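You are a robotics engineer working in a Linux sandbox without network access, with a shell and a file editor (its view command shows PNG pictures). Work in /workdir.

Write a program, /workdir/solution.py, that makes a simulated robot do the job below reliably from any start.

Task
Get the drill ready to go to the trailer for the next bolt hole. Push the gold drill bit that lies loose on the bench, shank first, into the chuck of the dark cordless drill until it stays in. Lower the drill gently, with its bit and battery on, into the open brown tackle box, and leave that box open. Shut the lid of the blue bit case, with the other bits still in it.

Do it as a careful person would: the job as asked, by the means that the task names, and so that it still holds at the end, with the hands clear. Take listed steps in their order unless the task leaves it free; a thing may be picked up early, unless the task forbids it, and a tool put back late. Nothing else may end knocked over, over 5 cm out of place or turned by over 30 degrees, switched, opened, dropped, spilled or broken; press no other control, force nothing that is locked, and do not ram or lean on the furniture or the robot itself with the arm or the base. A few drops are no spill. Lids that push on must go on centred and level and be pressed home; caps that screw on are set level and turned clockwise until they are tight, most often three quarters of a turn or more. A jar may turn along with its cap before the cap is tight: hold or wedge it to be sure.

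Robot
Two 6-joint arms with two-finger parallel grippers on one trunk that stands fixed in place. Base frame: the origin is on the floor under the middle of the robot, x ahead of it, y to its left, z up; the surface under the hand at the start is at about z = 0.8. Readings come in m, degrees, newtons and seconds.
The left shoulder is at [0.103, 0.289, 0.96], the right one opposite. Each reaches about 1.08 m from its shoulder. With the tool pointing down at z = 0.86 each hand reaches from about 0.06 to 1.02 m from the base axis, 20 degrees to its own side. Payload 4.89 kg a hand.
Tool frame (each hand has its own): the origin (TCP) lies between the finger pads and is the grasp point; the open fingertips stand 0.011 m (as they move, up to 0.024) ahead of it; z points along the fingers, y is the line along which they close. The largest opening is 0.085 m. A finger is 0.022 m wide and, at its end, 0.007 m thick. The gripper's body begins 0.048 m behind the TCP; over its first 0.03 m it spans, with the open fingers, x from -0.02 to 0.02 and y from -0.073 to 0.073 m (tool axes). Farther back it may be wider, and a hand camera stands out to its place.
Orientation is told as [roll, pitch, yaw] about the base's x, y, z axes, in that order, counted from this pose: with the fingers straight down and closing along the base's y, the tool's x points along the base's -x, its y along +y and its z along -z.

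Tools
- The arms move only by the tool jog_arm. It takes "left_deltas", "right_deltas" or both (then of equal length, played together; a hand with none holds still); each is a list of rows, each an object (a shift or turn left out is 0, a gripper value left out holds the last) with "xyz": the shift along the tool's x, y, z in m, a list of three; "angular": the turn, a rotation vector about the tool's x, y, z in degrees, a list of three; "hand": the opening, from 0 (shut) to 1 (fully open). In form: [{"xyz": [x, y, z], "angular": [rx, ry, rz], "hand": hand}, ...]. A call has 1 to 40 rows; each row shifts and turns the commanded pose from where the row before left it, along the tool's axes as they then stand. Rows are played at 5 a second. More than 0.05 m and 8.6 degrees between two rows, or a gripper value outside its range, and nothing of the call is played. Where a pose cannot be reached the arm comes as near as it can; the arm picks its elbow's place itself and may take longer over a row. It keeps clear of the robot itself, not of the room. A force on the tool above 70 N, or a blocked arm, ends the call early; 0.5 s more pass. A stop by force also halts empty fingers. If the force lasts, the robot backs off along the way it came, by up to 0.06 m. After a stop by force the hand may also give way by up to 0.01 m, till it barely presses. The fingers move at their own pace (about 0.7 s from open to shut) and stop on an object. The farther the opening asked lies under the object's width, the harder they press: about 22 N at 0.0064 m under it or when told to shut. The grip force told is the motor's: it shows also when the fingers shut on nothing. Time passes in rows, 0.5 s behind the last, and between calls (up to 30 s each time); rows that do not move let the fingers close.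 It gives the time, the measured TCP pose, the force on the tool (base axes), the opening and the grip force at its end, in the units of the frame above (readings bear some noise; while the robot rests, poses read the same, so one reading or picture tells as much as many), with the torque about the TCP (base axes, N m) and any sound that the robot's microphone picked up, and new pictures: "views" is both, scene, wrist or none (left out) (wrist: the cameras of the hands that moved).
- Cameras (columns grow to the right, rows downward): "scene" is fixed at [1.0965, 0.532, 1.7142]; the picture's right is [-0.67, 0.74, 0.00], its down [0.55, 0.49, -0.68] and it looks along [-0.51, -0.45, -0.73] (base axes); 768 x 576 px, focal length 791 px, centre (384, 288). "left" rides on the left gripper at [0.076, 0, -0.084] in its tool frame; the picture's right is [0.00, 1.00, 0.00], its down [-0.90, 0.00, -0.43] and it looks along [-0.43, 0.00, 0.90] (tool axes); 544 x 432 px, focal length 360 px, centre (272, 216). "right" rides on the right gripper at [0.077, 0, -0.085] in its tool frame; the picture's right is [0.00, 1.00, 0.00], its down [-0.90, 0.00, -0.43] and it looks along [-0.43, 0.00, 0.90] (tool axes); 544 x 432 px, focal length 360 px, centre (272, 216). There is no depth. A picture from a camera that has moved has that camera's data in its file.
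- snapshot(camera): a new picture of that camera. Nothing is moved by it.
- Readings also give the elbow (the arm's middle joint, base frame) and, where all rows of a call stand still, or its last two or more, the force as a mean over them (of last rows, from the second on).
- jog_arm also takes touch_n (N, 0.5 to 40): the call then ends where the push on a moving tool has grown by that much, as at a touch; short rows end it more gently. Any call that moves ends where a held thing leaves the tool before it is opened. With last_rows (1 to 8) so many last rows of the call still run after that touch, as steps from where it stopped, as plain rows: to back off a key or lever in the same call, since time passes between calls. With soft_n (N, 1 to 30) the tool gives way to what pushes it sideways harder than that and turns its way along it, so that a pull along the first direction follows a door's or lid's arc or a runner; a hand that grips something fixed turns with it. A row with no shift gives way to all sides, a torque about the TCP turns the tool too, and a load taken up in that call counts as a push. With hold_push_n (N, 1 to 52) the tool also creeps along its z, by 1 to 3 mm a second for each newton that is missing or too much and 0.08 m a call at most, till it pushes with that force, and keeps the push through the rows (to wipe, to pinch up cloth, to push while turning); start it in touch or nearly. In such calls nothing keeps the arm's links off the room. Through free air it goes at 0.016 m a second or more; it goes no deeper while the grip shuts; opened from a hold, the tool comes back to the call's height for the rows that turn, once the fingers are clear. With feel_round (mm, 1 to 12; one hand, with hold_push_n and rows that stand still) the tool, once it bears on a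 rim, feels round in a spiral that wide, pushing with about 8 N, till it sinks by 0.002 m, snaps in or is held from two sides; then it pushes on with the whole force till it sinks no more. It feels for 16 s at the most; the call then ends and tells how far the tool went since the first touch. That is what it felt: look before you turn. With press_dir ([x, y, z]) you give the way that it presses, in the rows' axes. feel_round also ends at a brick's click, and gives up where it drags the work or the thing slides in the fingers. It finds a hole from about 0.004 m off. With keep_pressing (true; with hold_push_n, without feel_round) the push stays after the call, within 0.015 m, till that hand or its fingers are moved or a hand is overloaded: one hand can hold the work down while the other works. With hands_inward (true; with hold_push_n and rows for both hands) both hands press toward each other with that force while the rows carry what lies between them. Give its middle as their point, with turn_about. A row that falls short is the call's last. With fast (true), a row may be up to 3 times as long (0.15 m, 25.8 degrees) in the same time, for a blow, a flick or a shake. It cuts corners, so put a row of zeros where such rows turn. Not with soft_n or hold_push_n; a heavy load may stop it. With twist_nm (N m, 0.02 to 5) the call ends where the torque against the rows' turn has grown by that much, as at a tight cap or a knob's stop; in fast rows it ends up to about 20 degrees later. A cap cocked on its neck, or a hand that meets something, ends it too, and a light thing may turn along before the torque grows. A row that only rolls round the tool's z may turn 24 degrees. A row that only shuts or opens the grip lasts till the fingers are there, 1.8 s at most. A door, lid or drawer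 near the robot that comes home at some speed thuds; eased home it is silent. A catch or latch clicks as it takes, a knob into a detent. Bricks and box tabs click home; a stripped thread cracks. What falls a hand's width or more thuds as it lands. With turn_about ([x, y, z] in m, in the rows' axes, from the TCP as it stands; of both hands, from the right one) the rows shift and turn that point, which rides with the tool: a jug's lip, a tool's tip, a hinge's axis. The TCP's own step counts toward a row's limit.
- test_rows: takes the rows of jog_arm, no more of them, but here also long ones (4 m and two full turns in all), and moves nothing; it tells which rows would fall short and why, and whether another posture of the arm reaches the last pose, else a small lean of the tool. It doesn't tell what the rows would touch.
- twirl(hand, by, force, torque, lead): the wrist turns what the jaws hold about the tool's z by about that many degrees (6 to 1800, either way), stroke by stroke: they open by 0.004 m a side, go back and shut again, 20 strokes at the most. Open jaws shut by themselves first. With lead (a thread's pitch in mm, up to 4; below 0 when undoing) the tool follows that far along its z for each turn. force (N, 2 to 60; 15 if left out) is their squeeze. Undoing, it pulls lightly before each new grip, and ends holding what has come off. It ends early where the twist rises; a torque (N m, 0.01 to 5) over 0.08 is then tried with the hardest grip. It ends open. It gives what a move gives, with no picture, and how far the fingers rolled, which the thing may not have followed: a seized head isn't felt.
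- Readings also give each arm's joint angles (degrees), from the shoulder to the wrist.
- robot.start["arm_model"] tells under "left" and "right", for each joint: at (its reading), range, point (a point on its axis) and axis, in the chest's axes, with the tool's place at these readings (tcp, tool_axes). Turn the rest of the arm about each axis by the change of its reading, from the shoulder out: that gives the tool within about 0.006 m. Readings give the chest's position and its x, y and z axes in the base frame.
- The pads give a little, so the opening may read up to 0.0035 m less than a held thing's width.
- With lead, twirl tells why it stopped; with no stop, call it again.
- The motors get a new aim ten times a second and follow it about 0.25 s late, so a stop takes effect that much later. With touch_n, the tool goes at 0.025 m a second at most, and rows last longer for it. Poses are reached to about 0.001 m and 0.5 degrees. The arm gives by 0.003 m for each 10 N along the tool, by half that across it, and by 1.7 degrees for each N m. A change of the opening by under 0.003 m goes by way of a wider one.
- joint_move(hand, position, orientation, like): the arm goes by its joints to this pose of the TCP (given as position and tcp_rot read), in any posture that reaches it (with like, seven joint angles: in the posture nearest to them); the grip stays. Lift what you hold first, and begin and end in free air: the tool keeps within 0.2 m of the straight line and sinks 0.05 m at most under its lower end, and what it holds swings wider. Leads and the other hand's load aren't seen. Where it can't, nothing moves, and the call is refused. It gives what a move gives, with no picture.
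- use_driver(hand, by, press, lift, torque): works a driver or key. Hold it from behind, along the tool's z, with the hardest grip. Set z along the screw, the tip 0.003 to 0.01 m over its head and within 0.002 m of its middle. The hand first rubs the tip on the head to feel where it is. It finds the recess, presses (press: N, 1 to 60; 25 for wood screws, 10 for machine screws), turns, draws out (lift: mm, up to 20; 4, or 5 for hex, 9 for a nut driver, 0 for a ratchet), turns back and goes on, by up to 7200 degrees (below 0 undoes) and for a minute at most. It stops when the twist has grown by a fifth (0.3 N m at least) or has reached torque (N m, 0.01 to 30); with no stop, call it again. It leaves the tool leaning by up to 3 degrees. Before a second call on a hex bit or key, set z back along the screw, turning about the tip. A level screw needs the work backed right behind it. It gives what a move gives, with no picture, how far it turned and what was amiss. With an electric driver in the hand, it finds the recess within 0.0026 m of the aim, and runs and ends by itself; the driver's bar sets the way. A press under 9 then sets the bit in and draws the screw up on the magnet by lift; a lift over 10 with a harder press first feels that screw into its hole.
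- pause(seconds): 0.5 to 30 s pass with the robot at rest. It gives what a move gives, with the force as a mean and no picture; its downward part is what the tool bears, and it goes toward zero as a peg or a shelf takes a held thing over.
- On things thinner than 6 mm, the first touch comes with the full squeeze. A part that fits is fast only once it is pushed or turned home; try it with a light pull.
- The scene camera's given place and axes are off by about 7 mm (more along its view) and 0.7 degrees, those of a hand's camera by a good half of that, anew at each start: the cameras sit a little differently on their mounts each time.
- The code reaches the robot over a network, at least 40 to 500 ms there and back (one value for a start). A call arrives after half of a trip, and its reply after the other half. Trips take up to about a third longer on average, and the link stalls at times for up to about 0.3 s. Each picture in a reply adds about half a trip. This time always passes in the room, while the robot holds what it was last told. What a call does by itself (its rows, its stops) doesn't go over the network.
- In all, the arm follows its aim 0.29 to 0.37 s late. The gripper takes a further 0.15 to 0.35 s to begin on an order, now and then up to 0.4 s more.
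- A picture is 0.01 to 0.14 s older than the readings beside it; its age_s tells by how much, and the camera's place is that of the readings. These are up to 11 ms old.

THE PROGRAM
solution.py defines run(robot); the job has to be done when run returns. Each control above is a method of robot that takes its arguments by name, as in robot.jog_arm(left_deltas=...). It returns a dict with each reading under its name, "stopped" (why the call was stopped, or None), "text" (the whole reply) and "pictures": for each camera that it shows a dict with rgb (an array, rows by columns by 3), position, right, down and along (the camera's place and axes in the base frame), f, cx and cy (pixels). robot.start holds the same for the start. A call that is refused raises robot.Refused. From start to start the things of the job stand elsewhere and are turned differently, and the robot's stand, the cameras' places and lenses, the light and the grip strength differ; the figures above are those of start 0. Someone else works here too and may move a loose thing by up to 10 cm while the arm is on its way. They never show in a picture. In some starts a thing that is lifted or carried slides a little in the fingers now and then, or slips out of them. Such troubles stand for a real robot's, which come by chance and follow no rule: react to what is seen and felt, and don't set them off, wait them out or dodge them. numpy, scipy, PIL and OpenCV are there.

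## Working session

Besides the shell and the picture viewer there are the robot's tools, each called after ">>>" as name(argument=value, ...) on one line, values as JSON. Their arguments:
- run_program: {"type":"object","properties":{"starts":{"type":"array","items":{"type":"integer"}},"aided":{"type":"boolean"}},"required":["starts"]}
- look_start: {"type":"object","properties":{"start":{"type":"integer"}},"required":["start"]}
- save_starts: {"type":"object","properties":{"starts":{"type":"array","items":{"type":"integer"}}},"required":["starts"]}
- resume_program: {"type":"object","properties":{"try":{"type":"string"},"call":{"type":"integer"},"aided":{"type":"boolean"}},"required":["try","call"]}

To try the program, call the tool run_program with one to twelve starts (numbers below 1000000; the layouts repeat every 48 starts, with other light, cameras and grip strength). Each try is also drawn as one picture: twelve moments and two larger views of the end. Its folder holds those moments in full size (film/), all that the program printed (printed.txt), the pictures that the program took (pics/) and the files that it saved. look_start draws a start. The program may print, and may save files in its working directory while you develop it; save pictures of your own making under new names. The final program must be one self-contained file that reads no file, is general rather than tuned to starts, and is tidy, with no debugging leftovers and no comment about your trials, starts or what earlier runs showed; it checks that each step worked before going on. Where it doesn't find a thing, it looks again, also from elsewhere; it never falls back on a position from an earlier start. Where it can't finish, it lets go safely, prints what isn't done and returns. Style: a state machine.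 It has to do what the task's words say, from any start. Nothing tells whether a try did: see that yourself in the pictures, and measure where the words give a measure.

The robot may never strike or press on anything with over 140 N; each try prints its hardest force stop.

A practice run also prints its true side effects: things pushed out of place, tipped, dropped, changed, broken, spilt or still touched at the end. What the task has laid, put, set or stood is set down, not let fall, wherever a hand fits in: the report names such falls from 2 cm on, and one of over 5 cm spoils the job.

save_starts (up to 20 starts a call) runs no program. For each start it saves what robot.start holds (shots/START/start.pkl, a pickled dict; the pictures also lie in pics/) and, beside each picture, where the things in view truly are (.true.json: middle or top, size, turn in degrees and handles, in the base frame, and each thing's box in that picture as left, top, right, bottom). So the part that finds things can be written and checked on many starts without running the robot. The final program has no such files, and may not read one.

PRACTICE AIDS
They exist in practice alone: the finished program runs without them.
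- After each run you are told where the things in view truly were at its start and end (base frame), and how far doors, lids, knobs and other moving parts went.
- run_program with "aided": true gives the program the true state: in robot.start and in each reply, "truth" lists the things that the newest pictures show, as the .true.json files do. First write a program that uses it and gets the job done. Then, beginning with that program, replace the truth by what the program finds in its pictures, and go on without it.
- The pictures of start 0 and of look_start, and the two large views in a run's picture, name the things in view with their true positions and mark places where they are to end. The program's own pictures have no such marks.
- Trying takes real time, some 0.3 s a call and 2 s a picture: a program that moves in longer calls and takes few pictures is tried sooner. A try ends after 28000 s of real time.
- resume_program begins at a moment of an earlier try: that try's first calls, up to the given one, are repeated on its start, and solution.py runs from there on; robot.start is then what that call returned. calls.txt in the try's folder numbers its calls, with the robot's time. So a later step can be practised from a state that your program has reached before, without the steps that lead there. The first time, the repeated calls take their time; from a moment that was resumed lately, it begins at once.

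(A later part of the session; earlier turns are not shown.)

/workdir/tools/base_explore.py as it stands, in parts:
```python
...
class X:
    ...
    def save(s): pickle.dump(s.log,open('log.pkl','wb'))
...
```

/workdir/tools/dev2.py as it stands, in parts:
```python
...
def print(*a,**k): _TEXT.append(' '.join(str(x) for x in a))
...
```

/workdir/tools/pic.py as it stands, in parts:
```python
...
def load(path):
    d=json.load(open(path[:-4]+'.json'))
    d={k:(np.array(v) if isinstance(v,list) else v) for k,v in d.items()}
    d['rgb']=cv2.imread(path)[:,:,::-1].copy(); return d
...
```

```bash
cd /workdir && grep -n "missed the bit" -B60 -A25 solution.py | sed -n 1,170p
```

```text
1851-            raise Setback("no way to go on was found")
1852-        return self.pick_bit
1853-
1854-    def recover(self):
1855-        """Sees whether the load is still held and backs out of where the trouble was. Later plans avoid
1856-        that place, until trouble with both hands parked shows that no other plan is left."""
1857-        if self.load is not None:
1858-            self.force(self.load.hand)
1859-            if self.opening(self.load.hand) < (0.02 if self.holds("drill") else 0.004):
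1860-                self.load = None
1861-        if self.scene is not None:
1862-            away = [(hand, self.tool(hand)) for hand in HANDS if gap(self.tool(hand), PARKED[hand])[0] > 0.05]
1863-            self.scene = replace(self.scene, mishaps=(*self.scene.mishaps, *away) if away else ())
1864-        for hand in HANDS:
1865-            try:
1866-                self.back_out(hand, touch_n=14)
1867-            finally:
1868-                self.way_out[hand] = []
1869-        return self.get_ready if self.scene is None else self.survey
1870-
1871-    def enter(self, hand, track):
1872-        """Goes down a track that leads away from a tight place, and keeps it as the way out."""
1873-        self.way_out[hand] = track
1874-        self.glide(hand, track[::-1])
1875-
1876-    def back_out(self, hand, touch_n=8):
1877-        """Leaves a tight place by the way that was kept for it."""
1878-        if len(self.way_out[hand]):
1879-            self.glide(hand, self.rest_of(hand, self.way_out[hand]), touch_n + DRILL_WEIGHT * self.holds("drill"))
1880-        self.way_out[hand] = []
1881-
1882-    # ---- The bit ----
1883-
1884-    def pick_bit(self):
1885-        """Pinches the lying bit, after two close looks on the way down to it."""
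1886-        hand, track = self.bit_plan
1887-        planned = self.scene.bit
1888-        self.grip(hand, BIT_OPENING)
1889-        self.go(hand, track[-1])
1890-        view = self.look(hand)
1891-        self.check_scene(other_hand(hand), [view])
1892-        for lowest in (1, 0):
1893-            bit = refined(self.scene.bit, [view], self.hulls_but("bit"), reaches=(14, 8, 4, 3))
1894-            self.note(shank_first(bit, [view], self.hulls_but("bit")))
1895-            if bit.support < LEAST_SUPPORT or shift_between(self.scene.bit, planned) > 0.015:
1896-                raise Setback("the bit does not lie as it was taken to")
1897-            way = self.scene.bit.frame @ inverse(planned.frame) @ track
1898-            self.way_out[hand] = way
1899-            self.glide(hand, way[:0:-1] if lowest else way[1::-1])
1900-            self.settle(hand, way[lowest])
1901-            view = self.look(hand) if lowest else None
1902-        self.pinch_bit(hand, inverse(self.tool(hand)) @ self.scene.bit.frame)
1903-        self.back_out(hand)
1904-        return self.present_bit
1905-
1906-    def pinch_bit(self, hand, held):
1907-        """Shuts the fingers on the bit, which they centre between them."""
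1908-        self.grip(hand, 0)
1909-        if not 0.005 < self.opening(hand) < 0.013:
1910-            self.grip(hand, BIT_OPENING)
1911:            raise Setback("the fingers missed the bit")
1912-        self.load = Load(hand, "bit", pose(-held[1, 3] * EY) @ held)
1913-
1914-    def lay_bit_down(self):
1915-        """Puts the bit back on the bench, from where it can be taken with a known hold."""
1916-        hand = self.load.hand
1917-        self.park(other_hand(hand))
1918-        track = self.scene.best_bit_place(hand, self.load.pose)
1919-        if track is None:
1920-            raise Setback("there is no place for the bit")
1921-        self.go(hand, track[-1])
1922-        self.enter(hand, track[1:])
1923-        self.follow(hand, [pose(-0.002 * EZ) @ track[0]], step=0.002, touch_n=3)
1924-        self.grip(hand, 0.013, BIT_OPENING)
1925-        self.load = None
1926-        self.back_out(hand)
1927-        return self.survey
1928-
1929-    def present_bit(self):
1930-        """Brings the bit's shank in front of the chuck."""
1931-        hand, axis = self.load.hand, self.scene.drill.frame[:3, 2]
1932-        self.park(other_hand(hand))
1933-        cost, tool = self.scene.best_insertion(hand, self.load.pose, self.tool(hand))
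1934-        if not np.isfinite(cost):
1935-            raise Setback("the chuck is out of reach")
1936-        self.go(hand, pose(STAND_OFF * axis) @ tool)
--
1961-        axis, clear, rim = chuck[:3, 2], 0.018, 0.0
1962-        mouth = aimed(chuck[:3, 3], axis, self.load_frame()[:3, 0]) @ inverse(self.load.pose)
1963-        self.enter(hand, raised(mouth, [clear, STAND_OFF], axis))
1964-        for aside in PROBES:
1965-            aim = pose(chuck[:3, :3] @ aside) @ mouth
1966-            self.settle(hand, pose(clear * axis) @ aim)
1967-            self.way_out[hand] = raised(aim, np.arange(-0.03, STAND_OFF, 0.01), axis)
1968-            if not self.follow(hand, [pose(-(CHUCK_DEPTH + 0.008) * axis) @ aim], step=0.002, touch_n=3):
1969-                raise Setback("the bit went past the chuck")
1970-            self.push_in(hand, axis, 4.5, steps=25)
1971-            height = (self.tool(hand) - aim)[:3, 3] @ axis
1972-            if rim - height > CHUCK_DEPTH / 2:
1973-                return self.press_bit
1974-            rim = max(rim, height)
1975-            clear = rim + 0.006
1976-            self.follow(hand, [pose((clear - height) * axis) @ self.tool(hand)], step=0.003)
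1977-        raise Setback("the bit missed the chuck's mouth")
1978-
1979-    def push_in(self, hand, axis, newtons, steps):
1980-        """Inches against an axis, giving way to side forces, up to a force or a snap; tells whether it snapped."""
1981-        side = np.zeros(3)
1982-        for _ in range(steps):
1983-            force = self.inch(hand, -0.0012 * axis + GIVE * side)
1984-            side = force - (force @ axis) * axis
1985-            if "snap" in self.reading["text"] or force @ axis > newtons:
1986-                break
1987-        return "snap" in self.reading["text"]
1988-
1989-    def retake_bit(self):
1990-        """Takes hold of a bit that stands in the chuck but has not been tried there."""
1991-        held = inverse(bit_grasps(BIT_RESTS[0])[0][0] @ DEEPER) @ BIT_RESTS[0]
1992-        loose = replace(self.scene, fitted=False)
1993-        options = {hand: loose.best_insertion(hand, held, self.tool(hand)) for hand in HANDS}
1994-        hand = min(HANDS, key=lambda hand: options[hand][0])
1995-        track = pose(-CHUCK_DEPTH * loose.drill.frame[:3, 2]) @ options[hand][1] @ BACKWARDS
1996-        self.grip(hand, BIT_OPENING)
1997-        self.go(hand, track[-1])
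1998-        self.enter(hand, track)
1999-        self.pinch_bit(hand, held)
2000-        self.scene, self.snapped = loose, False
2001-        return self.try_bit
2002-
2003-    def press_bit(self):
2004-        """Pushes the bit home, unless it slides through the fingers first."""
2005-        hand, axis = self.load.hand, self.scene.drill.frame[:3, 2]
2006-        self.way_out[hand] = raised(self.tool(hand), np.arange(0, 0.07, 0.01), axis)
2007-        self.snapped = self.push_in(hand, axis, 20, steps=8)
2008-        return self.try_bit if self.snapped else self.press_tip
2009-
2010-    def press_tip(self):
2011-        """Lets go of the bit, presses on its tip with the side of the shut fingers and takes hold again."""
2012-        hand, held, drill = self.load.hand, self.load.pose, self.scene.drill.frame
2013-        holding, axis = self.tool(hand), drill[:3, 2]
2014-        on_tip = pose(apply(drill, LEANING_TIP + PAD_HALF_WIDTH * EZ), holding[:3, :3]) @ pose(-0.006 * EZ)
2015-        self.grip(hand, BIT_OPENING)
2016-        self.load, track = None, line(holding, pose(0.02 * axis) @ on_tip)
2017-        self.way_out[hand] = track
2018-        self.glide(hand, track)
2019-        self.grip(hand, 0)
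2020-        if not self.follow(hand, [pose(-0.006 * axis) @ on_tip], step=0.002, touch_n=3):
2021:            raise Setback("the fingers missed the bit's tip")
2022-        self.snapped = self.push_in(hand, axis, 20, steps=12)
2023-        self.follow(hand, track[-1:], step=0.003)
2024-        self.grip(hand, BIT_OPENING)
2025-        self.enter(hand, [holding @ DEEPER, *track])
2026-        self.pinch_bit(hand, inverse(DEEPER) @ held)
2027-        return self.try_bit
2028-
2029-    def try_bit(self):
2030-        """Tries the bit with a light pull, a firmer one if no snap was heard, and lets go of it."""
2031-        hand, axis = self.load.hand, self.scene.drill.frame[:3, 2]
2032-        self.way_out[hand] = raised(self.tool(hand), np.arange(0, 0.07, 0.01), axis)
2033-        deepest = self.tool(hand)[:3, 3]
2034-        while self.inch(hand, 0.001 * axis) @ axis > (-1.8 if self.snapped else -3.5):
2035-            if (self.tool(hand)[:3, 3] - deepest) @ axis > 0.006:
2036-                raise Setback("the bit does not stay in the chuck")
2037-        self.inch(hand, -0.001 * axis)
2038-        self.grip(hand, BIT_OPENING)
2039-        self.load, self.fast, self.scene = None, True, replace(self.scene, bit=None, fitted=True)
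2040-        self.way_out[hand] = self.tool(hand) @ BACKWARDS
2041-        self.back_out(hand)
2042-        return self.survey
2043-
```

```bash
cd /workdir && python - <<'E'
from PIL import Image, ImageDraw
d='runs/064_start225228/pics/'
names=['122_right','130_right','179_right','189_right','237_left','247_left']
W,H=544,432
im=Image.new('RGB',(W*3,H*2))
for i,n in enumerate(names):
    p=Image.open(d+n+'.png').convert('RGB')
    ImageDraw.Draw(p).text((5,5),n,fill=(255,0,0))
    im.paste(p,((i//2)*W,(i%2)*H))
im.save('tmp/miss_225228.png')
E
```

```text
(no output)
```

View /workdir/tmp/miss_225228.png

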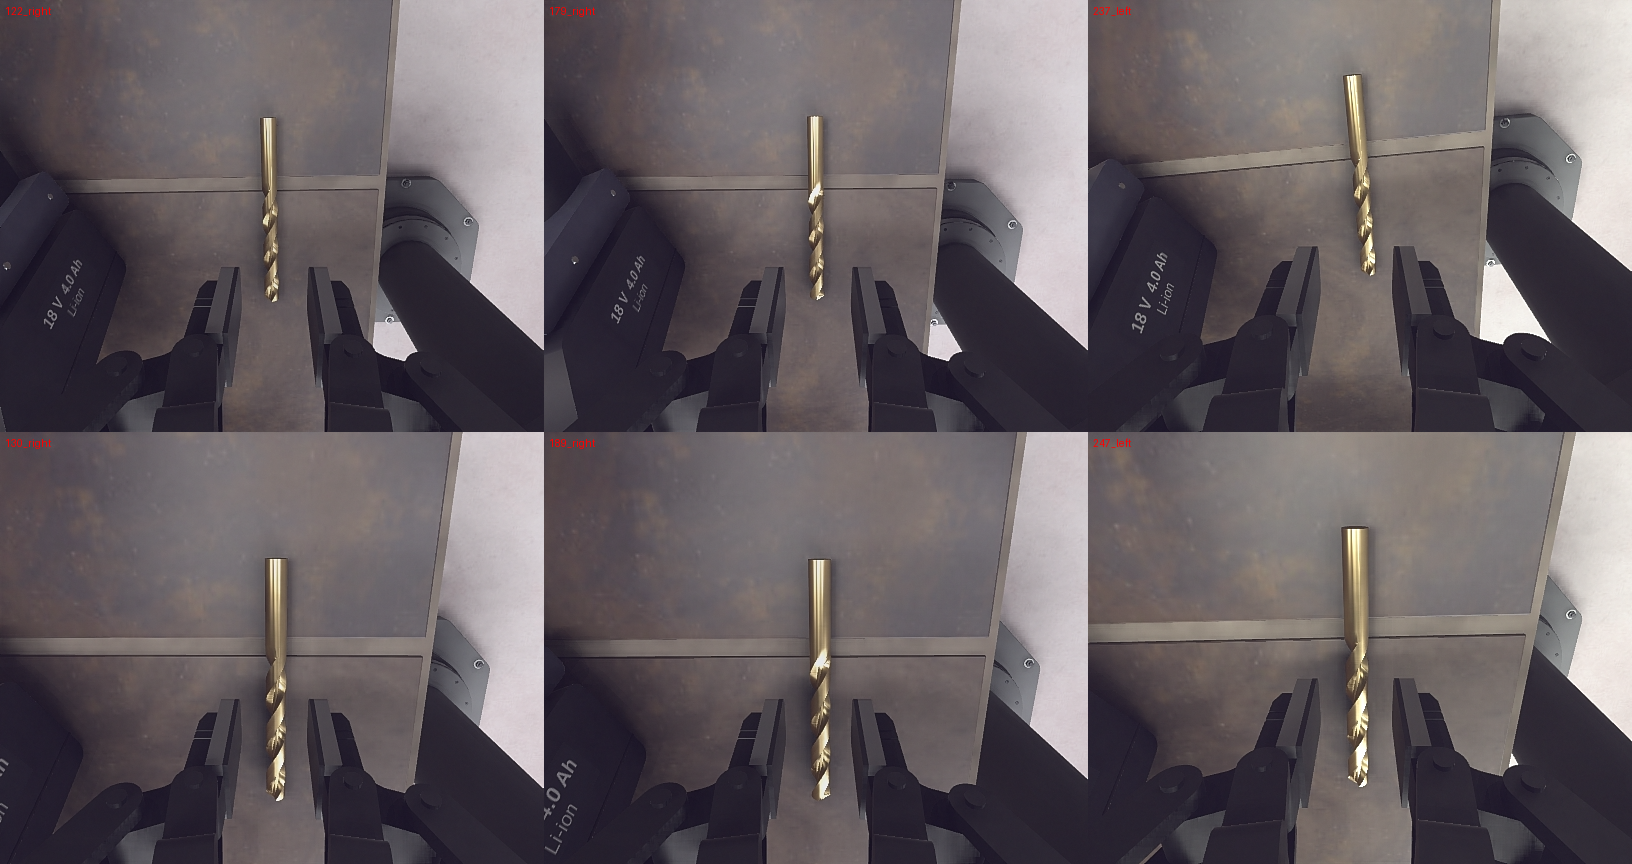

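```bash
cd /workdir && tools/mk.sh dev && md5sum solution.py && cat tools/mk.sh && ls tools src
```

```text
9071a2d617b95098f8fa2ec008f3a0f7  solution.py
#!/bin/bash
# "mk.sh dev" builds the program with the logging harness, "mk.sh" the plain one
cd /workdir
python - "$1" <<'PY'
import glob,sys,re,ast
src='\n\n'.join(open(f).read().rstrip('\n')+'\n' for f in sorted(glob.glob('src/[a-z]_*.py')))
if sys.argv[1]=='dev':
    job=src[src.index('class Job('):]
    names=[n for n in re.findall(r'    def (\w+)\(self\):',job) if re.search(r'self\.%s\b(?!\()'%n,job)]
    src+='\nSTATES=%r\n'%names+open('tools/dev2.py').read()
ast.parse(src); open('solution.py','w').write(src)
PY
src:
a_geometry.py
b_arm.py
c_things.py
d_plan.py
e_driver.py
f_views.py
g_find.py
h_tasks.py
i_lookout.py
j_job.py

tools:
base_explore.py
brief.py
data.py
dev0.py
dev1.py
dev2.py
dev3.py
drop.py
ed.py
ends.py
explore_test.py
last.py
layouts.py
mk.sh
mkx.sh
montage.py
off.py
pic.py
replay.py
st.py
survey.py
t1.py
t2.py
t3.py
t4.py
truth.py
vt.py
```

>>> run_program(starts=[225228], aided=true)

```text
start 225228: the program ran to its end; ended at 1134 s after 498 calls; force stops 0; side effects: none; picture: runs/065_start225228/film.png
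truly, at the start (base frame, m): drill chuck middle [0.679, -0.028, 0.948], turned to -0.0 degrees (shut 0.0, open 360.0); black cordless drill middle [0.65, -0.011, 0.86], turned -119.0 degrees; tackle box top [0.901, -0.215, 0.804], turned 126.0 degrees; blue bit case lid middle [0.737, 0.352, 0.888], turned to 112.0 degrees (shut 0.0, open 112.0); tackle box lid middle [0.818, -0.1, 1.136], turned to 98.0 degrees (shut 0.0, open 98.0); drill clutch ring middle [0.69, -0.033, 0.913], turned to 0.0 degrees (shut 0.0, open 120.0); drill trigger middle [0.65, -0.011, 0.886], slid to -0.0 (shut 0.0, open 0.008); drill direction switch middle [0.668, -0.027, 0.873], slid to 0.005 (shut -0.005, open 0.005); drill battery middle [0.539, 0.051, 0.864], turned -119.0 degrees; large drill bit middle [0.505, -0.01, 0.805], turned -135.0 degrees
truly, at the end (base frame, m): drill chuck middle [0.916, -0.137, 0.952], turned to -0.0 degrees (shut 0.0, open 360.0); black cordless drill middle [0.906, -0.17, 0.864], turned -17.0 degrees; blue bit case lid middle [0.815, 0.274, 0.826], turned to -0.0 degrees (shut 0.0, open 112.0)
truly, parts that move: drill chuck turns from 0 (shut) to 360 (open) degrees: -0 at the start, -0.3 to -0 on the way, -0 at the end; blue bit case lid turns from 0 (shut) to 112 (open) degrees: 112 at the start, -0 to 112 on the way, -0 at the end; tackle box lid turns from 0 (shut) to 98 (open) degrees: 98 at the start, 98 to 98 on the way, 98 at the end; drill clutch ring turns from 0 (shut) to 120 (open) degrees: 0 at the start, 0 to 0 on the way, 0 at the end; drill trigger slides from 0 (shut) to 8 (open) mm: -0 at the start, -0 to -0 on the way, -0 at the end; drill direction switch slides from -5 (shut) to 5 (open) mm: 5 at the start, 5 to 5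 on the way, 5 at the end; blue bit case latch slides from 0 (shut) to 22 (open) mm: 0 at the start, 0 to 0 on the way, 0 at the end; drill speed switch slides from 0 (shut) to 10 (open) mm: 0 at the start, 0 to 0 on the way, 0 at the end
Setback: the fingers missed the bit / Setback: the fingers missed the bit / The job is done. / calls 498 setbacks 2 t 1134
```

```bash
cd /workdir && cp tmp/final_v3.py solution.py && ls runs/065_start225228 && cat tools/dev2.py | head -90
```

```text
calls.txt
film
film.png
log.pkl
log.txt
pics
printed.txt
solution.py


# ---------------- development harness (not part of the final file) ----------------
import pickle, time, traceback, builtins
_TEXT=[]
def print(*a,**k): _TEXT.append(' '.join(str(x) for x in a))
np.set_printoptions(precision=2,suppress=True,linewidth=200)
def show(F): return '%s %s'%(np.round(F[:3,3]*1000,1),np.round(Rotation.from_matrix(F[:3,:3]).as_rotvec(degrees=True),1))
def drill_truth(T):
    c=T['drill chuck']; a=unit(c['axis']); m=np.array(c['pivot']); b=np.array(T['drill battery']['centre'])
    y=m-b; y=unit(y-a*(y@a)); return pose(m,np.column_stack([np.cross(y,a),y,a]))
class Tap:
    def __init__(s,robot): s.r=robot; s.n=0; s.T={}; s.last=None; s.Refused=robot.Refused; s.start=robot.start; s.job=None
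    def __getattr__(s,k):
        f=getattr(s.r,k)
        def g(**kw):
            r=f(**kw); s.n+=1; s.last=r
            if r.get('stopped'):
                print('   [%d] stop:'%s.n,r['stopped'][:110])
                h='left' if 'left_deltas' in kw else 'right'
                print('        touch_n',kw.get('touch_n'),'f',np.array(r[h+'_ft_force']),'tq',np.array(r[h+'_torque']),'w',r[h+'_gripper_width'],'g',r[h+'_grip_force'],'q',np.array(r[h+'_joint angles']))
            LOG.append(dict(kind='call',n=s.n,name=k,kw=kw,r={a:b for a,b in r.items() if a not in('pictures',)}))
            for l in r['text'].split('\n'):
                if l.startswith('heard'): print('   [%d]'%s.n,l)
            for t in r.get('truth') or []:
                o=s.T.get(t['name']); key='centre' if 'centre' in t else 'top'
                if o and not s.job.stowed and t['name'] in('large drill bit','black cordless drill','blue bit case','tackle box','brown tackle box') and key in o and (s.job.load is None or t['name'] not in ('large drill bit','black cordless drill')):
                    d=np.subtract(t[key],o[key])
                    if np.abs(d).max()>0.0025: print('   [%d] TRUE MOVE'%s.n,t['name'],d*1000,o.get('yaw'),t.get('yaw'))
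                if o and t['name']=='drill chuck' and abs(t['now']-o['now'])>0.5: print('   [%d] CHUCK'%s.n,o['now'],t['now'])
                s.T[t['name']]=t
            return r
        return g
LOG=[]
def _errors(job):
    T=job.robot.T; S=job.scene; out=[]
    if S is None: return ''
    B=T.get('tackle box')
    if B: out.append('box %s %.1f'%((np.array(S.box.place[:2])-B['top'][:2])*1000,(S.box.place[2]-B['yaw']+180)%360-180))
    L=T.get('blue bit case lid')
    if L: out.append('case %s lid %.1f/%.1f'%((np.array(S.case.place[:2])-L['pivot'][:2])*1000,S.case.place[3],L['now']))
    if 'drill chuck' in T and 'drill battery' in T: out.append('drill%d %s'%(S.drill.rest,show(inverse(drill_truth(T))@(job.load_frame() if job.holds('drill') else S.drill.frame))))
    b=T.get('large drill bit')
    if b and (S.bit is not None or job.holds('bit')): out.append('bit %s'%((apply(job.load_frame() if job.holds('bit') else S.bit.frame,0.058*EZ)-b['centre'])*1000))
    out.append('sup '+' '.join('%.2f'%t.support for t in (S.wood,S.box,S.case,S.drill,S.bit) if t is not None))
    return ' | '.join(out)
def _wrap(name):
    f=getattr(Job,name)
    def g(s,*a,**k):
        print('[%d] t=%.0f %s'%(s.robot.n,s.reading['time_s'],name),flush=True); t=time.process_time()
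        LOG.append(dict(kind='state',name=name,n=s.robot.n,state=pickle.dumps(_state(s))))
        try: r=f(s,*a,**k)
        except Setback: raise
        except Exception: print('Traceback',traceback.format_exc()[-900:]); raise
        if s.load is not None and s.robot.T: s.robot.snapshot(camera='scene')
        print('     ',_errors(s),'cpu %.0f'%(time.process_time()-t)); return r
    setattr(Job,name,g)
def _plain(o):
    if isinstance(o,(Thing,Scene,Load,Hold,Grip)): return (type(o).__name__,{k:_plain(v) for k,v in o.__dict__.items()})
    return o
def _state(s):
    d={k:_plain(v) for k,v in s.__dict__.items() if k not in('robot','reading','cameras','calibration')}
    d['cams']={h:(c.mount,c.cast) for h,c in s.cameras.items()}; d['tools']={h:s.tool(h) for h in HANDS}; d['openings']={h:s.opening(h) for h in HANDS}; return d
for _n in STATES: _wrap(_n)
_look=Job.look
def _logged(s,hand):
    v=_look(s,hand); r=s.robot.last; p=r['pictures'][hand]
    LOG.append(dict(kind='view',n=s.robot.n,camera=hand,pic={k:x for k,x in p.items() if k!='rgb'},png=cv2.imencode('.png',v.rgb)[1],tools={h:s.tool(h) for h in HANDS},truth=r.get('truth'),opening={h:s.opening(h) for h in HANDS},state=pickle.dumps(_state(s))))
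    return v
Job.look=_logged
_hole=hole_in
_J=[]
def hole_in(view,chuck):
    r=_hole(view,chuck); F=drill_truth(_J[0].robot.T) if 'drill chuck' in _J[0].robot.T and 'drill battery' in _J[0].robot.T else chuck
    print('      # hole',apply(inverse(F),r[0])*1000,'c %.2f cos %.2f'%(r[1],unit(r[0]-view.frame[:3,3])@chuck[:3,2])); return r
_sees=Job.sees_bit_in_chuck
def _sees_logged(s,views):
    n=s.robot.n; r=_sees(s,views); print('      # sign',r,s.robot.n-n,np.array([bit_sign(s.scene.drill.frame,v,s.hulls_but('drill')) for v in views])); return r
Job.sees_bit_in_chuck=_sees_logged
_push=Job.push_in
def _push_logged(s,hand,axis,n,steps):
    k=s.robot.n; r=_push(s,hand,axis,n,steps); F=s.scene.drill.frame
    print('      # push',n,'steps',s.robot.n-k,'end',apply(inverse(F),(s.load_frame() if s.load else s.tool(hand))[:3,3])*1000,'f',s.reading[hand+'_mean force']@F[:3,:3],'grip',hand,s.reading[hand+'_grip_force']); return r
Job.push_in=_push_logged
_allow=Job.allow_for_slide
def _allowed(s,hand,leave):
    _allow(s,hand,leave); print('      # slide',(s.load.pose@leave.grip.tool)[:3,3]*1000,'shift',(s.leave.loaded[0]-leave.loaded[0])[:3,3]*1000)
Job.allow_for_slide=_allowed
_route=Job.route
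def _routed(s,space,goal):
```

```bash
cd /workdir && sed -n 1,60p runs/065_start225228/log.txt | cut -c1-260; python - <<'E'
import pickle, numpy as np
np.set_printoptions(precision=4,suppress=True,linewidth=200)
L=pickle.load(open('runs/065_start225228/log.pkl','rb'))
for e in L:
    if e['kind']=='state': print('STATE',e['name'],e['n'])
    if e['kind']=='call' and 136<=e['n']<=146 or e['kind']=='call' and 191<=e['n']<=199 or e['kind']=='call' and 240<=e['n']<=254:
        r=e['r']; kw=e['kw']; h='left' if 'left_deltas' in kw else 'right'
        rows=kw.get(h+'_deltas')
        print(e['n'],e['name'],h,len(rows) if rows else '',kw.get('touch_n'),rows[0].get('hand') if rows else '', np.array(r[h+'_position']),np.array(r[h+'_tcp_rot']),'f',r[h+'_ft_force'],'w',r[h+'_gripper_width'],r[h+'_grip_force'],r['stopped'])
E
```

```text
[0] t=0 get_ready
       cpu 0
[4] t=8 survey
      box [-2.71  1.74] 0.5 | case [-3.35 -0.37] lid 112.5/112.0 | drill0 [ 1.1  1.9 -0.7] [0.2 0.3 0.4] | bit [ 0.21 -1.74 -0.5 ] | sup 0.58 0.82 0.91 0.79 0.98 cpu 23
[32] t=61 decide
      box [-2.71  1.74] 0.5 | case [-3.35 -0.37] lid 112.5/112.0 | drill0 [ 1.1  1.9 -0.7] [0.2 0.3 0.4] | bit [ 0.21 -1.74 -0.5 ] | sup 0.58 0.82 0.91 0.79 0.98 cpu 13
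[33] t=84 take_drill
      box [-2.71  1.74] 0.5 | case [-3.35 -0.37] lid 112.5/112.0 | drill0 [0.4 1.3 0.8] [0.3 0.1 0.2] | bit [ 0.21 -1.74 -0.5 ] | sup 0.58 0.82 0.91 0.59 0.98 cpu 2
[50] t=134 carry_drill
      # route len 0.07 tilt 5 cpu 0
      # slide [0. 0. 0.] shift [0. 0. 0.]
      box [-2.71  1.74] 0.5 | case [-3.35 -0.37] lid 112.5/112.0 | drill0 [1.5 1.  0.2] [0.6 0.5 0. ] | bit [ 0.21 -1.74 -0.5 ] | sup 0.58 0.82 0.91 0.59 0.98 cpu 0
[54] t=138 set_drill_down
   [56] stop: stopped in row 29 (right hand): the force on the tool changed by as much as was asked; the commanded pose now 
        touch_n 5 f [ -1.4   0.6 -10.1] tq [ 0.11 -0.01  0.01] w 0.0432 g 37.3 q [ 31.6  44.    0.   72.5 118.7  93.8  56.3]
      box [-2.71  1.74] 0.5 | case [-3.35 -0.37] lid 112.5/112.0 | drill0 [-0.2  2.5 -0.8] [ 0.2  0.2 -0.1] | bit [ 0.21 -1.74 -0.5 ] | sup 0.58 0.82 0.91 0.00 0.98 cpu 0
[64] t=170 survey
      box [-2.54  1.71] 0.6 | case [-3.3  -0.29] lid 112.5/112.0 | drill0 [ 1.7  1.9 -0.6] [0.2 0.2 0. ] | bit [-0.09 -1.47 -0.5 ] | sup 0.58 0.82 0.91 0.81 1.00 cpu 6
[92] t=224 decide
      box [-2.54  1.71] 0.6 | case [-3.3  -0.29] lid 112.5/112.0 | drill0 [ 1.7  1.9 -0.6] [0.2 0.2 0. ] | bit [-0.09 -1.47 -0.5 ] | sup 0.58 0.82 0.91 0.81 1.00 cpu 3
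[92] t=224 pick_bit
   [112] TRUE MOVE large drill bit [-5. -5.  1.] -135.0 45.0
Setback: the fingers missed the bit
[112] t=268 recover
      box [-2.54  1.71] 0.6 | case [-3.3  -0.29] lid 112.5/112.0 | drill0 [ 1.7  1.9 -0.6] [0.2 0.2 0. ] | bit [ 5.59  7.97 -0.5 ] | sup 0.58 0.82 0.91 0.81 0.81 cpu 0
[114] t=274 survey
      box [-2.19  1.47] 0.6 | case [-3.2  -0.11] lid 112.5/112.0 | drill0 [ 1.6  1.9 -0.7] [0.2 0.2 0. ] | bit [ 1.5 -1.8 -0.5] | sup 0.58 0.82 0.91 0.81 1.00 cpu 5
[142] t=328 decide
      box [-2.19  1.47] 0.6 | case [-3.2  -0.11] lid 112.5/112.0 | drill0 [ 1.6  1.9 -0.7] [0.2 0.2 0. ] | bit [ 1.5 -1.8 -0.5] | sup 0.58 0.82 0.91 0.81 1.00 cpu 3
[143] t=333 pick_bit
   [160] TRUE MOVE large drill bit [3. 3. 0.] 45.0 -135.0
Setback: the fingers missed the bit
[160] t=367 recover
      box [-2.19  1.47] 0.6 | case [-3.2  -0.11] lid 112.5/112.0 | drill0 [ 1.6  1.9 -0.7] [0.2 0.2 0. ] | bit [-5.15 -2.6  -0.5 ] | sup 0.58 0.82 0.91 0.81 0.81 cpu 0
[162] t=374 survey
      box [-2.02  1.55] 0.7 | case [-3.12 -0.01] lid 112.5/112.0 | drill0 [ 1.6  1.9 -0.7] [0.2 0.2 0. ] | bit [ 1.24 -1.87 -0.5 ] | sup 0.58 0.82 0.91 0.81 1.00 cpu 6
[190] t=428 decide
      box [-2.02  1.55] 0.7 | case [-3.12 -0.01] lid 112.5/112.0 | drill0 [ 1.6  1.9 -0.7] [0.2 0.2 0. ] | bit [ 1.24 -1.87 -0.5 ] | sup 0.58 0.82 0.91 0.81 1.00 cpu 2
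[192] t=435 pick_bit
      box [-2.02  1.55] 0.7 | case [-3.12 -0.01] lid 112.5/112.0 | drill0 [ 1.6  1.9 -0.7] [0.2 0.2 0. ] | bit [-0.74  1.01  0.21] | sup 0.58 0.82 0.91 0.81 0.87 cpu 2
[216] t=483 present_bit
      box [-2.02  1.55] 0.7 | case [-3.12 -0.01] lid 112.5/112.0 | drill0 [ 1.6  1.9 -0.7] [0.2 0.2 0. ] | bit [0.31 0.32 1.87] | sup 0.58 0.82 0.91 0.81 0.87 cpu 3
[227] t=506 insert_bit
      # hole [ 0.59 -1.07  0.33] c 0.97 cos -0.85
      # hole [ 0.59 -1.07  0.33] c 0.97 cos -0.85
      # hole [2.09 0.93 0.33] c 0.67 cos -0.83
   [242] stop: stopped in row 13 (left hand): the force on the tool changed by as much as was asked; the commanded pose now l
        touch_n 3 f [ 0.8 -0.4 -1.3] tq [-0.04 -0.03  0.04] w 0.009 g 37.7 q [ -0.5  55.8   0.   44.8  10.4  25.5 161.4]
      # push 4.5 steps 17 end [ -0.71  -1.93 -19.46] f [-0.4   2.39  6.02] grip left 37.5
      box [-2.02  1.55] 0.7 | case [-3.12 -0.01] lid 112.5/112.0 | drill0 [ 1.6  1.9 -0.7] [0.2 0.2 0. ] | bit [-0.2  -0.24  0.87] | sup 0.58 0.82 0.91 0.81 0.87 cpu 2
[260] t=572 press_bit
   [263] heard: snap
      # push 20 steps 3 end [ -0.62  -1.34 -20.62] f [-0.88  2.   14.51] grip left 37.5
      box [-2.02  1.55] 0.7 | case [-3.12 -0.01] lid 112.5/112.0 | drill0 [ 0.7  1.5 -0.5] [0.2 0.2 0.3] | bit [-0.41  0.47  0.93] | sup 0.58 0.82 0.91 0.81 0.87 cpu 0
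[264] t=578 try_bit
      box [-2.02  1.55] 0.7 | case [-3.12 -0.01] lid 112.5/112.0 | drill0 [ 0.7  1.5 -0.5] [0.2 0.2 0.3] | sup 0.58 0.82 0.91 0.81 cpu 0
[272] t=594 survey
      # sign True 0 [0.13 0.18 0.   0.   0.27 0.13]
      box [-2.12  1.21] 0.7 | case [-2.91 -0.07] lid 112.4/112.0 | drill0 [ 0.8  1.8 -0.6] [0.2 0.2 0.3] | sup 0.58 0.82 0.91 0.81 cpu 4
[302] t=655 decide
STATE get_ready 0
STATE survey 4
STATE decide 32
STATE take_drill 33
STATE carry_drill 50
STATE set_drill_down 54
STATE survey 64
STATE decide 92
STATE pick_bit 92
STATE recover 112
STATE survey 114Traceback (most recent call last):
  File "<stdin>", line 9, in <module>
KeyError: 'right_position'
```

```bash
cd /workdir && python - <<'E'
import pickle, numpy as np
np.set_printoptions(precision=4,suppress=True,linewidth=200)
L=pickle.load(open('runs/065_start225228/log.pkl','rb'))
for e in L:
    if e['kind']=='call' and (104<=e['n']<=113 or 154<=e['n']<=161 or 208<=e['n']<=215):
        r=e['r']; kw=e['kw']; h='left' if 'left_deltas' in kw else 'right'
        rows=kw.get(h+'_deltas')
        if h+'_position' not in r: print(e['n'],e['name']); continue
        print(e['n'],e['name'],h,len(rows) if rows else '',kw.get('touch_n'),rows[0].get('hand') if rows else '', np.array(r[h+'_position']),np.array(r[h+'_tcp_rot']),'f',r[h+'_ft_force'],'w',r[h+'_gripper_width'],r[h+'_grip_force'],r['stopped'])
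    if e['kind']=='view' and 100<e['n']<216 and e['truth']:
        for t in e['truth']:
            if t['name']=='large drill bit': print('    view',e['n'],e['camera'],t['centre'],t.get('yaw'))
E
grep -n "def bit_grasps" -A32 solution.py; grep -n "BIT_OPENING\|DEEPER =\|FINGER_AHEAD\|BIT_RADIUS" solution.py | head -20
```

```text
    view 101 left [0.505, -0.01, 0.805] -135.0
104 jog_arm right 2 5 None [ 0.5024 -0.0063  0.8503] [  0.4   7.9 135. ] f [0.4, 0.3, -0.2] w 0.0254 0.1 None
105 jog_arm right 2 5 None [ 0.5028 -0.007   0.8504] [ -0.1   8.5 134.9] f [1.2, 0.6, -0.9] w 0.0254 0.1 None
106 jog_arm right 2 5 None [ 0.5011 -0.0067  0.8503] [ -0.1   8.  135.4] f [0.1, -1.0, 0.3] w 0.0254 0.1 None
107 pause right  None  [ 0.5011 -0.0067  0.8502] [ -0.1   8.  135.4] f [-0.5, -0.8, 0.2] w 0.0254 0.0 None
108 snapshot
    view 108 right [0.505, -0.01, 0.805] -135.0
109 jog_arm right 8 5 None [ 0.5039 -0.0071  0.8297] [ -0.1   8.  134.9] f [-0.4, -0.8, -0.5] w 0.0254 0.1 None
110 jog_arm right 2 5 None [ 0.5036 -0.0084  0.8307] [ -0.1   8.  134.9] f [-0.3, 0.4, -0.3] w 0.0254 0.0 None
111 jog_arm right 2 None 0.0 [ 0.5038 -0.0077  0.8341] [ -0.3   7.9 134.9] f [-1.1, 0.3, 7.6] w 0.0 30.6 None
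112 jog_arm right 2 None 0.30588235294117644 [ 0.5038 -0.0077  0.8343] [ -0.1   8.  134.9] f [-0.4, -0.3, -0.4] w 0.0262 0.1 None
113 jog_arm right 11 14.0 None [ 0.5017 -0.0069  0.8671] [ -0.1   8.  134.9] f [0.4, -0.4, -0.6] w 0.0262 0.0 None
    view 150 right [0.499, -0.016, 0.805] 45.0
    view 152 left [0.499, -0.016, 0.805] 45.0
154 jog_arm right 12 5 None [ 0.4971 -0.0115  0.8502] [ -0.1   7.9 135. ] f [0.5, 0.0, 0.6] w 0.0262 0.1 None
155 jog_arm right 2 5 None [ 0.4967 -0.0129  0.8503] [  0.    8.4 135. ] f [-0.1, 0.4, -0.9] w 0.0262 0.1 None
156 pause right  None  [ 0.4967 -0.0129  0.8503] [  0.    8.4 135. ] f [0.2, 0.3, -0.1] w 0.0262 0.0 None
157 snapshot
    view 157 right [0.499, -0.016, 0.805] 45.0
158 jog_arm right 8 5 None [ 0.4982 -0.0136  0.8309] [  0.    8.  134.7] f [0.0, -0.9, 0.4] w 0.0262 0.1 None
159 jog_arm right 2 None 0.0 [ 0.4986 -0.0131  0.834 ] [ -0.2   8.  134.6] f [0.0, -1.2, 6.8] w 0.0002 28.0 None
160 jog_arm right 2 None 0.30588235294117644 [ 0.4986 -0.0131  0.8342] [ -0.1   8.  134.7] f [-0.2, 0.4, -0.5] w 0.0257 0.0 None
161 jog_arm right 11 14.0 None [ 0.4955 -0.0121  0.8668] [ -0.1   8.  134.7] f [-0.2, 0.3, 0.1] w 0.0257 0.0 None
    view 200 left [0.504, -0.011, 0.805] -135.0
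    view 202 right [0.504, -0.011, 0.805] -135.0
208 pause right  None  [ 0.2975 -0.4392  1.3841] [  0.  -18.1  41.9] f [-0.1, 0.3, -0.3] w 0.0257 0.1 None
209 snapshot
    view 209 left [0.504, -0.011, 0.805] -135.0
210 jog_arm left 8 5 None [ 0.5047 -0.0104  0.8269] [  0.2   0.2 134.7] f [0.9, 0.1, -0.4] w 0.0259 0.1 None
211 jog_arm left 2 5 None [ 0.505  -0.0115  0.8251] [ -0.3   0.2 135.2] f [0.3, 0.1, 0.0] w 0.0259 0.1 None
212 jog_arm left 2 5 None [ 0.5046 -0.0106  0.8251] [ -0.3   0.2 135.2] f [0.0, 0.3, -0.4] w 0.0259 0.0 None
213 jog_arm left 2 None 0.0 [ 0.5053 -0.01    0.8255] [  0.2   0.1 135.2] f [-0.2, 0.9, 0.4] w 0.009 37.5 None
214 jog_arm left 10 8.0 None [ 0.5042 -0.0073  0.8551] [ -0.4   0.  132.8] f [0.6, -0.1, -0.5] w 0.009 37.6 None
215 jog_arm left 14 8.0 None [ 0.504  -0.0062  0.9048] [  0.1   0.  129.8] f [0.3, 0.1, 0.1] w 0.009 37.3 None
1200:def bit_grasps(bit):
1201-    """Tool poses that pinch the lying bit, and a cost for each."""
1202-    grasps, costs = [], []
1203-    for (side, far), (tilt, askew), (along, off) in itertools.product(
1204-            ((1, 0), (-1, 5)), ((0, 0), (8, 0.5), (-8, 1)), ((0.056, 0), (0.046, 0.5), (0.068, 1), (0.082, 4))):
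1205-        spot = apply(bit, along * EZ) + (0.001 - BIT_RADIUS + PAD_HALF_WIDTH * np.sin(np.radians(abs(tilt)))) * EZ
1206-        grasps.append(aimed(spot, -EZ, -side * bit[:3, 2]) @ turn(EY, side * tilt) @ pose(-fingertip(0.009) * EZ))
1207-        costs.append(far + askew + off)
1208-    return np.array(grasps), np.array(costs)
1209-
1210-
1211-@dataclass(frozen=True)
1212-class Grip:
1213-    """A hold on the drill's handle: the tool's pose and the way by which it leaves, in the drill's frame;
1214-    how far that way goes; the handle's width there; the fingers' opening before they shut; and a cost,
1215-    as the handle twists in fingers that meet it askew."""
1216-
1217-    tool: np.ndarray
1218-    way: np.ndarray
1219-    reach: float
1220-    width: float
1221-    opening: float
1222-    cost: float = 0.0
1223-
1224-
1225-def handle_grip(around, lean, facing, short, veer, *sizes):
1226-    """The grip that comes down the z of a frame in the handle, leaning and stopping short of its origin."""
1227-    tool = around @ turn(EX, -lean) @ aimed((0, 0, 0), -EZ, -facing * EY) @ pose(-short * EZ)
1228-    return Grip(tool, (around @ turn(EX, -veer))[:3, 2], *sizes)
1229-
1230-
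1231-FRONT_GRIP = handle_grip(pose(HANDLE_MIDDLE), 14.5, 1, 0.016, 3, 0.13, 0.044, 0.062)
1232-GRIPS = [FRONT_GRIP] + [handle_grip(pose((0, -0.104, -0.105)) @ turn(EX, -3.6) @ turn(EY, roll),
335:BIT_LENGTH, BIT_RADIUS, CHUCK_DEPTH = 0.116, 0.0045, 0.022
336:BIT_HULL = spindle((0, BIT_RADIUS), (BIT_LENGTH - 0.003, BIT_RADIUS), (BIT_LENGTH, 0.001))
337:BIT_BLOCK = rod((0, 0, 0), BIT_LENGTH * EZ, BIT_RADIUS)
338:BIT_SPHERES = beads(0.004 * EZ, (BIT_LENGTH - 0.004) * EZ, BIT_RADIUS + 0.002, 10)
341:BIT_RESTS = [pose((-BIT_LENGTH / 2, 0, floor + BIT_RADIUS)) @ turn(EY, 90) for floor in (BENCH_Z, BOX_FLOOR)]
1065:    corner = (*WORK_CORNER, BENCH_Z + BIT_RADIUS)
1079:        bar = np.clip((BIT_RADIUS - across) / cell + 0.5, 0, 1)
1093:    pixels = view.project(axis + np.linspace(-0.6, 0.6, 5)[:, None, None] * BIT_RADIUS * across)
1155:BIT_OPENING, STAND_OFF, ARMS_APART = 0.026, 0.045, 0.025
1205:        spot = apply(bit, along * EZ) + (0.001 - BIT_RADIUS + PAD_HALF_WIDTH * np.sin(np.radians(abs(tilt)))) * EZ
1252:    points = np.vstack(DRILL_HULLS + [spindle((BIT_LENGTH - CHUCK_DEPTH, BIT_RADIUS))])
1326:        costs = shortage(self.space(hand, BIT_OPENING).room_at(track).min(axis=1)) + np.nan_to_num(travel / 90) ** 2
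1334:        spaces = [self.space(hand, BIT_OPENING, low=True) for hand in HANDS]
1347:        room = self.space(hand, BIT_OPENING, low=True, load=carried(BIT_SPHERES, held)).room_at(tracks).min(axis=1)
1774:DEEPER = pose(0.005 * EZ)  # a bit that stands free is taken farther from the fingertips than one that lies
1888:        self.grip(hand, BIT_OPENING)
1910:            self.grip(hand, BIT_OPENING)
1924:        self.grip(hand, 0.013, BIT_OPENING)
1996:        self.grip(hand, BIT_OPENING)
2015:        self.grip(hand, BIT_OPENING)
```

```bash
cd /workdir && grep -n "PAD_HALF_WIDTH" solution.py | head; grep -n "def fingertip" -A8 solution.py; grep -n "^BACKWARDS" -A1 solution.py; sed -n 1305,1352p solution.py; grep -n "def settle" -A22 solution.py
```

```text
148:PAD_HALF_WIDTH = 0.011
1205:        spot = apply(bit, along * EZ) + (0.001 - BIT_RADIUS + PAD_HALF_WIDTH * np.sin(np.radians(abs(tilt)))) * EZ
1271:    arc = apply(case_lid(np.linspace(case.place[3], 0, 17)), (0.12, 0, 0.005)) - PAD_HALF_WIDTH * EX
1272:    behind = apply(case_lid(case.place[3]), (0.16, 0, 0.03))[0] - PAD_HALF_WIDTH
1277:        higher = 0.00015 * abs(lean) + PAD_HALF_WIDTH * np.sin(np.radians(lead))
2014:        on_tip = pose(apply(drill, LEANING_TIP + PAD_HALF_WIDTH * EZ), holding[:3, :3]) @ pose(-0.006 * EZ)
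157:def fingertip(opening):
158-    """How far the fingertips stand ahead of the TCP at an opening."""
159-    return 0.0244 - 0.0134 * (opening / FULL_OPENING) ** 2.6
160-
161-
162-def forward(hand, joints):
163-    """The tool's poses and the middles of the link spheres for rows of joint angles."""
164-    heading, lift, elbow, pitch, swing, roll = np.radians(joints).T[..., None]
165-    out = np.cos(heading) * EX + np.sin(heading) * EY
1773:BACKWARDS = pose(np.outer(np.arange(6) * -0.01, EZ))
1774-DEEPER = pose(0.005 * EZ)  # a bit that stands free is taken farther from the fingertips than one that lies
        and the load may meet the bench top."""
        partner = other_hand(hand)
        top, *blocks = self.wood.blocks + self.box.blocks + list(extra)
        blocks += grown(arm_blocks(partner, PARKED[partner] if other is None else other), ARMS_APART)
        blocks += [] if "case" in skip else self.case.blocks
        blocks += [] if "drill" in skip else self.drill_blocks(self.drill)
        return Space(hand, blocks + [top] * (not low), opening, load, [top] * low + list(touched),
                     [tool for whose, tool in self.mishaps if whose == hand])

    def over_bench(self, points):
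        """How far, as seen from above, points lie from the bench's end and from the backboard, box and case."""
        below = points * (1, 1, 0) + (BENCH_Z + 0.01) * EZ
        gaps = sphere_gaps(below[:, None], 0.0, self.wood.blocks[1:] + self.box.blocks + self.case.blocks)
        return np.minimum(gaps.min(axis=1), apply(inverse(self.wood.frame), points)[:, 0])

    def best_insertion(self, hand, held, start):
        """The cost and the tool pose that holds the bit's end in the chuck's mouth, coming from a pose."""
        tools = self.drill.frame @ turn(EZ, np.arange(0, 360, 10)) @ inverse(held)
        track = raised(tools, [-CHUCK_DEPTH - 0.004, 0, STAND_OFF], self.drill.frame[:3, 2])
        track = np.concatenate([track, track[:, :1] @ pose(-0.045 * EZ)], axis=1)
        travel = np.abs(joints_for(hand, tools) - joints_for(hand, start[None])).max(axis=1)
        costs = shortage(self.space(hand, BIT_OPENING).room_at(track).min(axis=1)) + np.nan_to_num(travel / 90) ** 2
        return costs.min(), tools[costs.argmin()]

    def best_bit_grasp(self):
        """The cost, and the hand and its track up from the lying bit, such that it can be put into the chuck."""
        if self.bit is None:
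            return np.inf, None
        grasps, own = bit_grasps(self.bit.frame)
        spaces = [self.space(hand, BIT_OPENING, low=True) for hand in HANDS]

        def check(h, k):
            cost, _ = self.best_insertion(HANDS[h], inverse(grasps[k]) @ self.bit.frame, grasps[k])
            track, room = spaces[h].escape(grasps[k] @ pose(-0.02 * EZ), EZ, 0.06 * np.isfinite(cost))
            return cost + shortage(room) / 2, (HANDS[h], np.array([grasps[k], *track]))

        return cheapest(own + np.array([shortage(space.room_at(grasps)) for space in spaces]), check, tries=30)

    def best_bit_place(self, hand, held):
        """The track up from a free place on the bench where a hand can lay the bit down; None if there is none."""
        grid = list(itertools.product(np.arange(0.08, 0.4, 0.04), np.arange(-0.5, -0.05, 0.04), range(0, 360, 30)))
        tracks = raised(self.wood.frame @ placed(grid) @ BIT_RESTS[0] @ inverse(held), np.arange(5) * 0.025)
        room = self.space(hand, BIT_OPENING, low=True, load=carried(BIT_SPHERES, held)).room_at(tracks).min(axis=1)
        costs = shortage(room - 0.01) + 4 * np.linalg.norm(tracks[:, 0, :2, 3] - self.drill.frame[:2, 3], axis=1)
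        costs[self.in_box(tracks[:, 0], (0, 0, 0))] = np.inf
        return tracks[costs.argmin()] if np.isfinite(costs.min()) else None

    def handling_costs(self, hand, grip, frames):
585:    def settle(self, hand, goal, within=0.0007):
586-        """Takes out what a move has left of the way to its goal."""
587-        for _ in range(3):
588-            if np.any(np.greater(gap(self.tool(hand), goal), (within, 600 * within))):
589-                self.glide(hand, [goal])
590-
591-    def inch(self, hand, shift):
592-        """A small step in the base's axes; gives the mean force after it."""
593-        stop = self.jog(hand, [{"xyz": (shift @ self.tool(hand)[:3, :3]).tolist()}] + [{}] * 4)
594-        if stop:
595-            raise Setback(stop)
596-        return np.array(self.reading[hand + "_mean force"])
597-
598-    def grip(self, hand, *openings):
599-        self.jog(hand, [{"hand": float(np.clip(opening / FULL_OPENING, 0, 1))} for opening in openings] + [{}])
600-
601-
602-# ======================================================================================
603-# Pictures: their geometry, and what each pixel's colour says about the surface it shows.
604-# ======================================================================================
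605-
606-SURFACES = ("floor", "bench", "box", "case", "drill", "wood")
607-# For each surface: log of green, of red over green and of blue over green, then their spreads.
```

```bash
cd /workdir && python - <<'E'
import pickle, numpy as np
np.set_printoptions(precision=4,suppress=True,linewidth=200)
L=pickle.load(open('runs/065_start225228/log.pkl','rb'))
for e in L:
    if e['kind']=='state' and e['name']=='pick_bit':
        s=pickle.loads(e['state']); h,tr=s['bit_plan']
        print(e['n'],h); print(tr[:,:3,3]); print(tr[0][:3,:3]); print(s['scene'][1]['bit'][1]['place'], s['scene'][1]['bit'][1].get('rest'))
E
```

```text
92 right
[[ 0.5039 -0.0105  0.8267]
 [ 0.502  -0.0085  0.8465]
 [ 0.502  -0.0085  0.8565]
 [ 0.502  -0.0085  0.8665]
 [ 0.502  -0.0085  0.8765]
 [ 0.502  -0.0085  0.8865]
 [ 0.502  -0.0085  0.8965]
 [ 0.502  -0.0085  0.9065]]
[[ 0.6916 -0.7157  0.0972]
 [-0.7087 -0.6984 -0.0996]
 [ 0.1392  0.     -0.9903]]
(np.float64(0.5049104301461593), np.float64(-0.01147484647566869), np.float64(134.30064835682705)) 0
143 right
[[ 0.4995 -0.0168  0.8267]
 [ 0.4976 -0.0148  0.8465]
 [ 0.4976 -0.0148  0.8565]
 [ 0.4976 -0.0148  0.8665]
 [ 0.4976 -0.0148  0.8765]
 [ 0.4976 -0.0148  0.8865]
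 [ 0.4976 -0.0148  0.8965]
 [ 0.4976 -0.0148  0.9065]]
[[ 0.6948 -0.7125  0.0977]
 [-0.7056 -0.7017 -0.0992]
 [ 0.1392  0.     -0.9903]]
(np.float64(0.5004953861991419), np.float64(-0.017801320266064447), np.float64(134.5605820894388)) 0
192 left
[[ 0.5066 -0.0143  0.8254]
 [ 0.5066 -0.0143  0.8454]
 [ 0.5062 -0.0103  0.8554]
 [ 0.5062 -0.0103  0.8654]
 [ 0.5062 -0.0103  0.8754]
 [ 0.5062 -0.0103  0.8854]
 [ 0.5062 -0.0103  0.8954]
 [ 0.5062 -0.0103  0.9054]]
[[ 0.7004 -0.7138  0.    ]
 [-0.7138 -0.7004  0.    ]
 [ 0.      0.     -1.    ]]
(np.float64(0.5052400300465879), np.float64(-0.012867278991884215), np.float64(134.4587029744918)) 0
```

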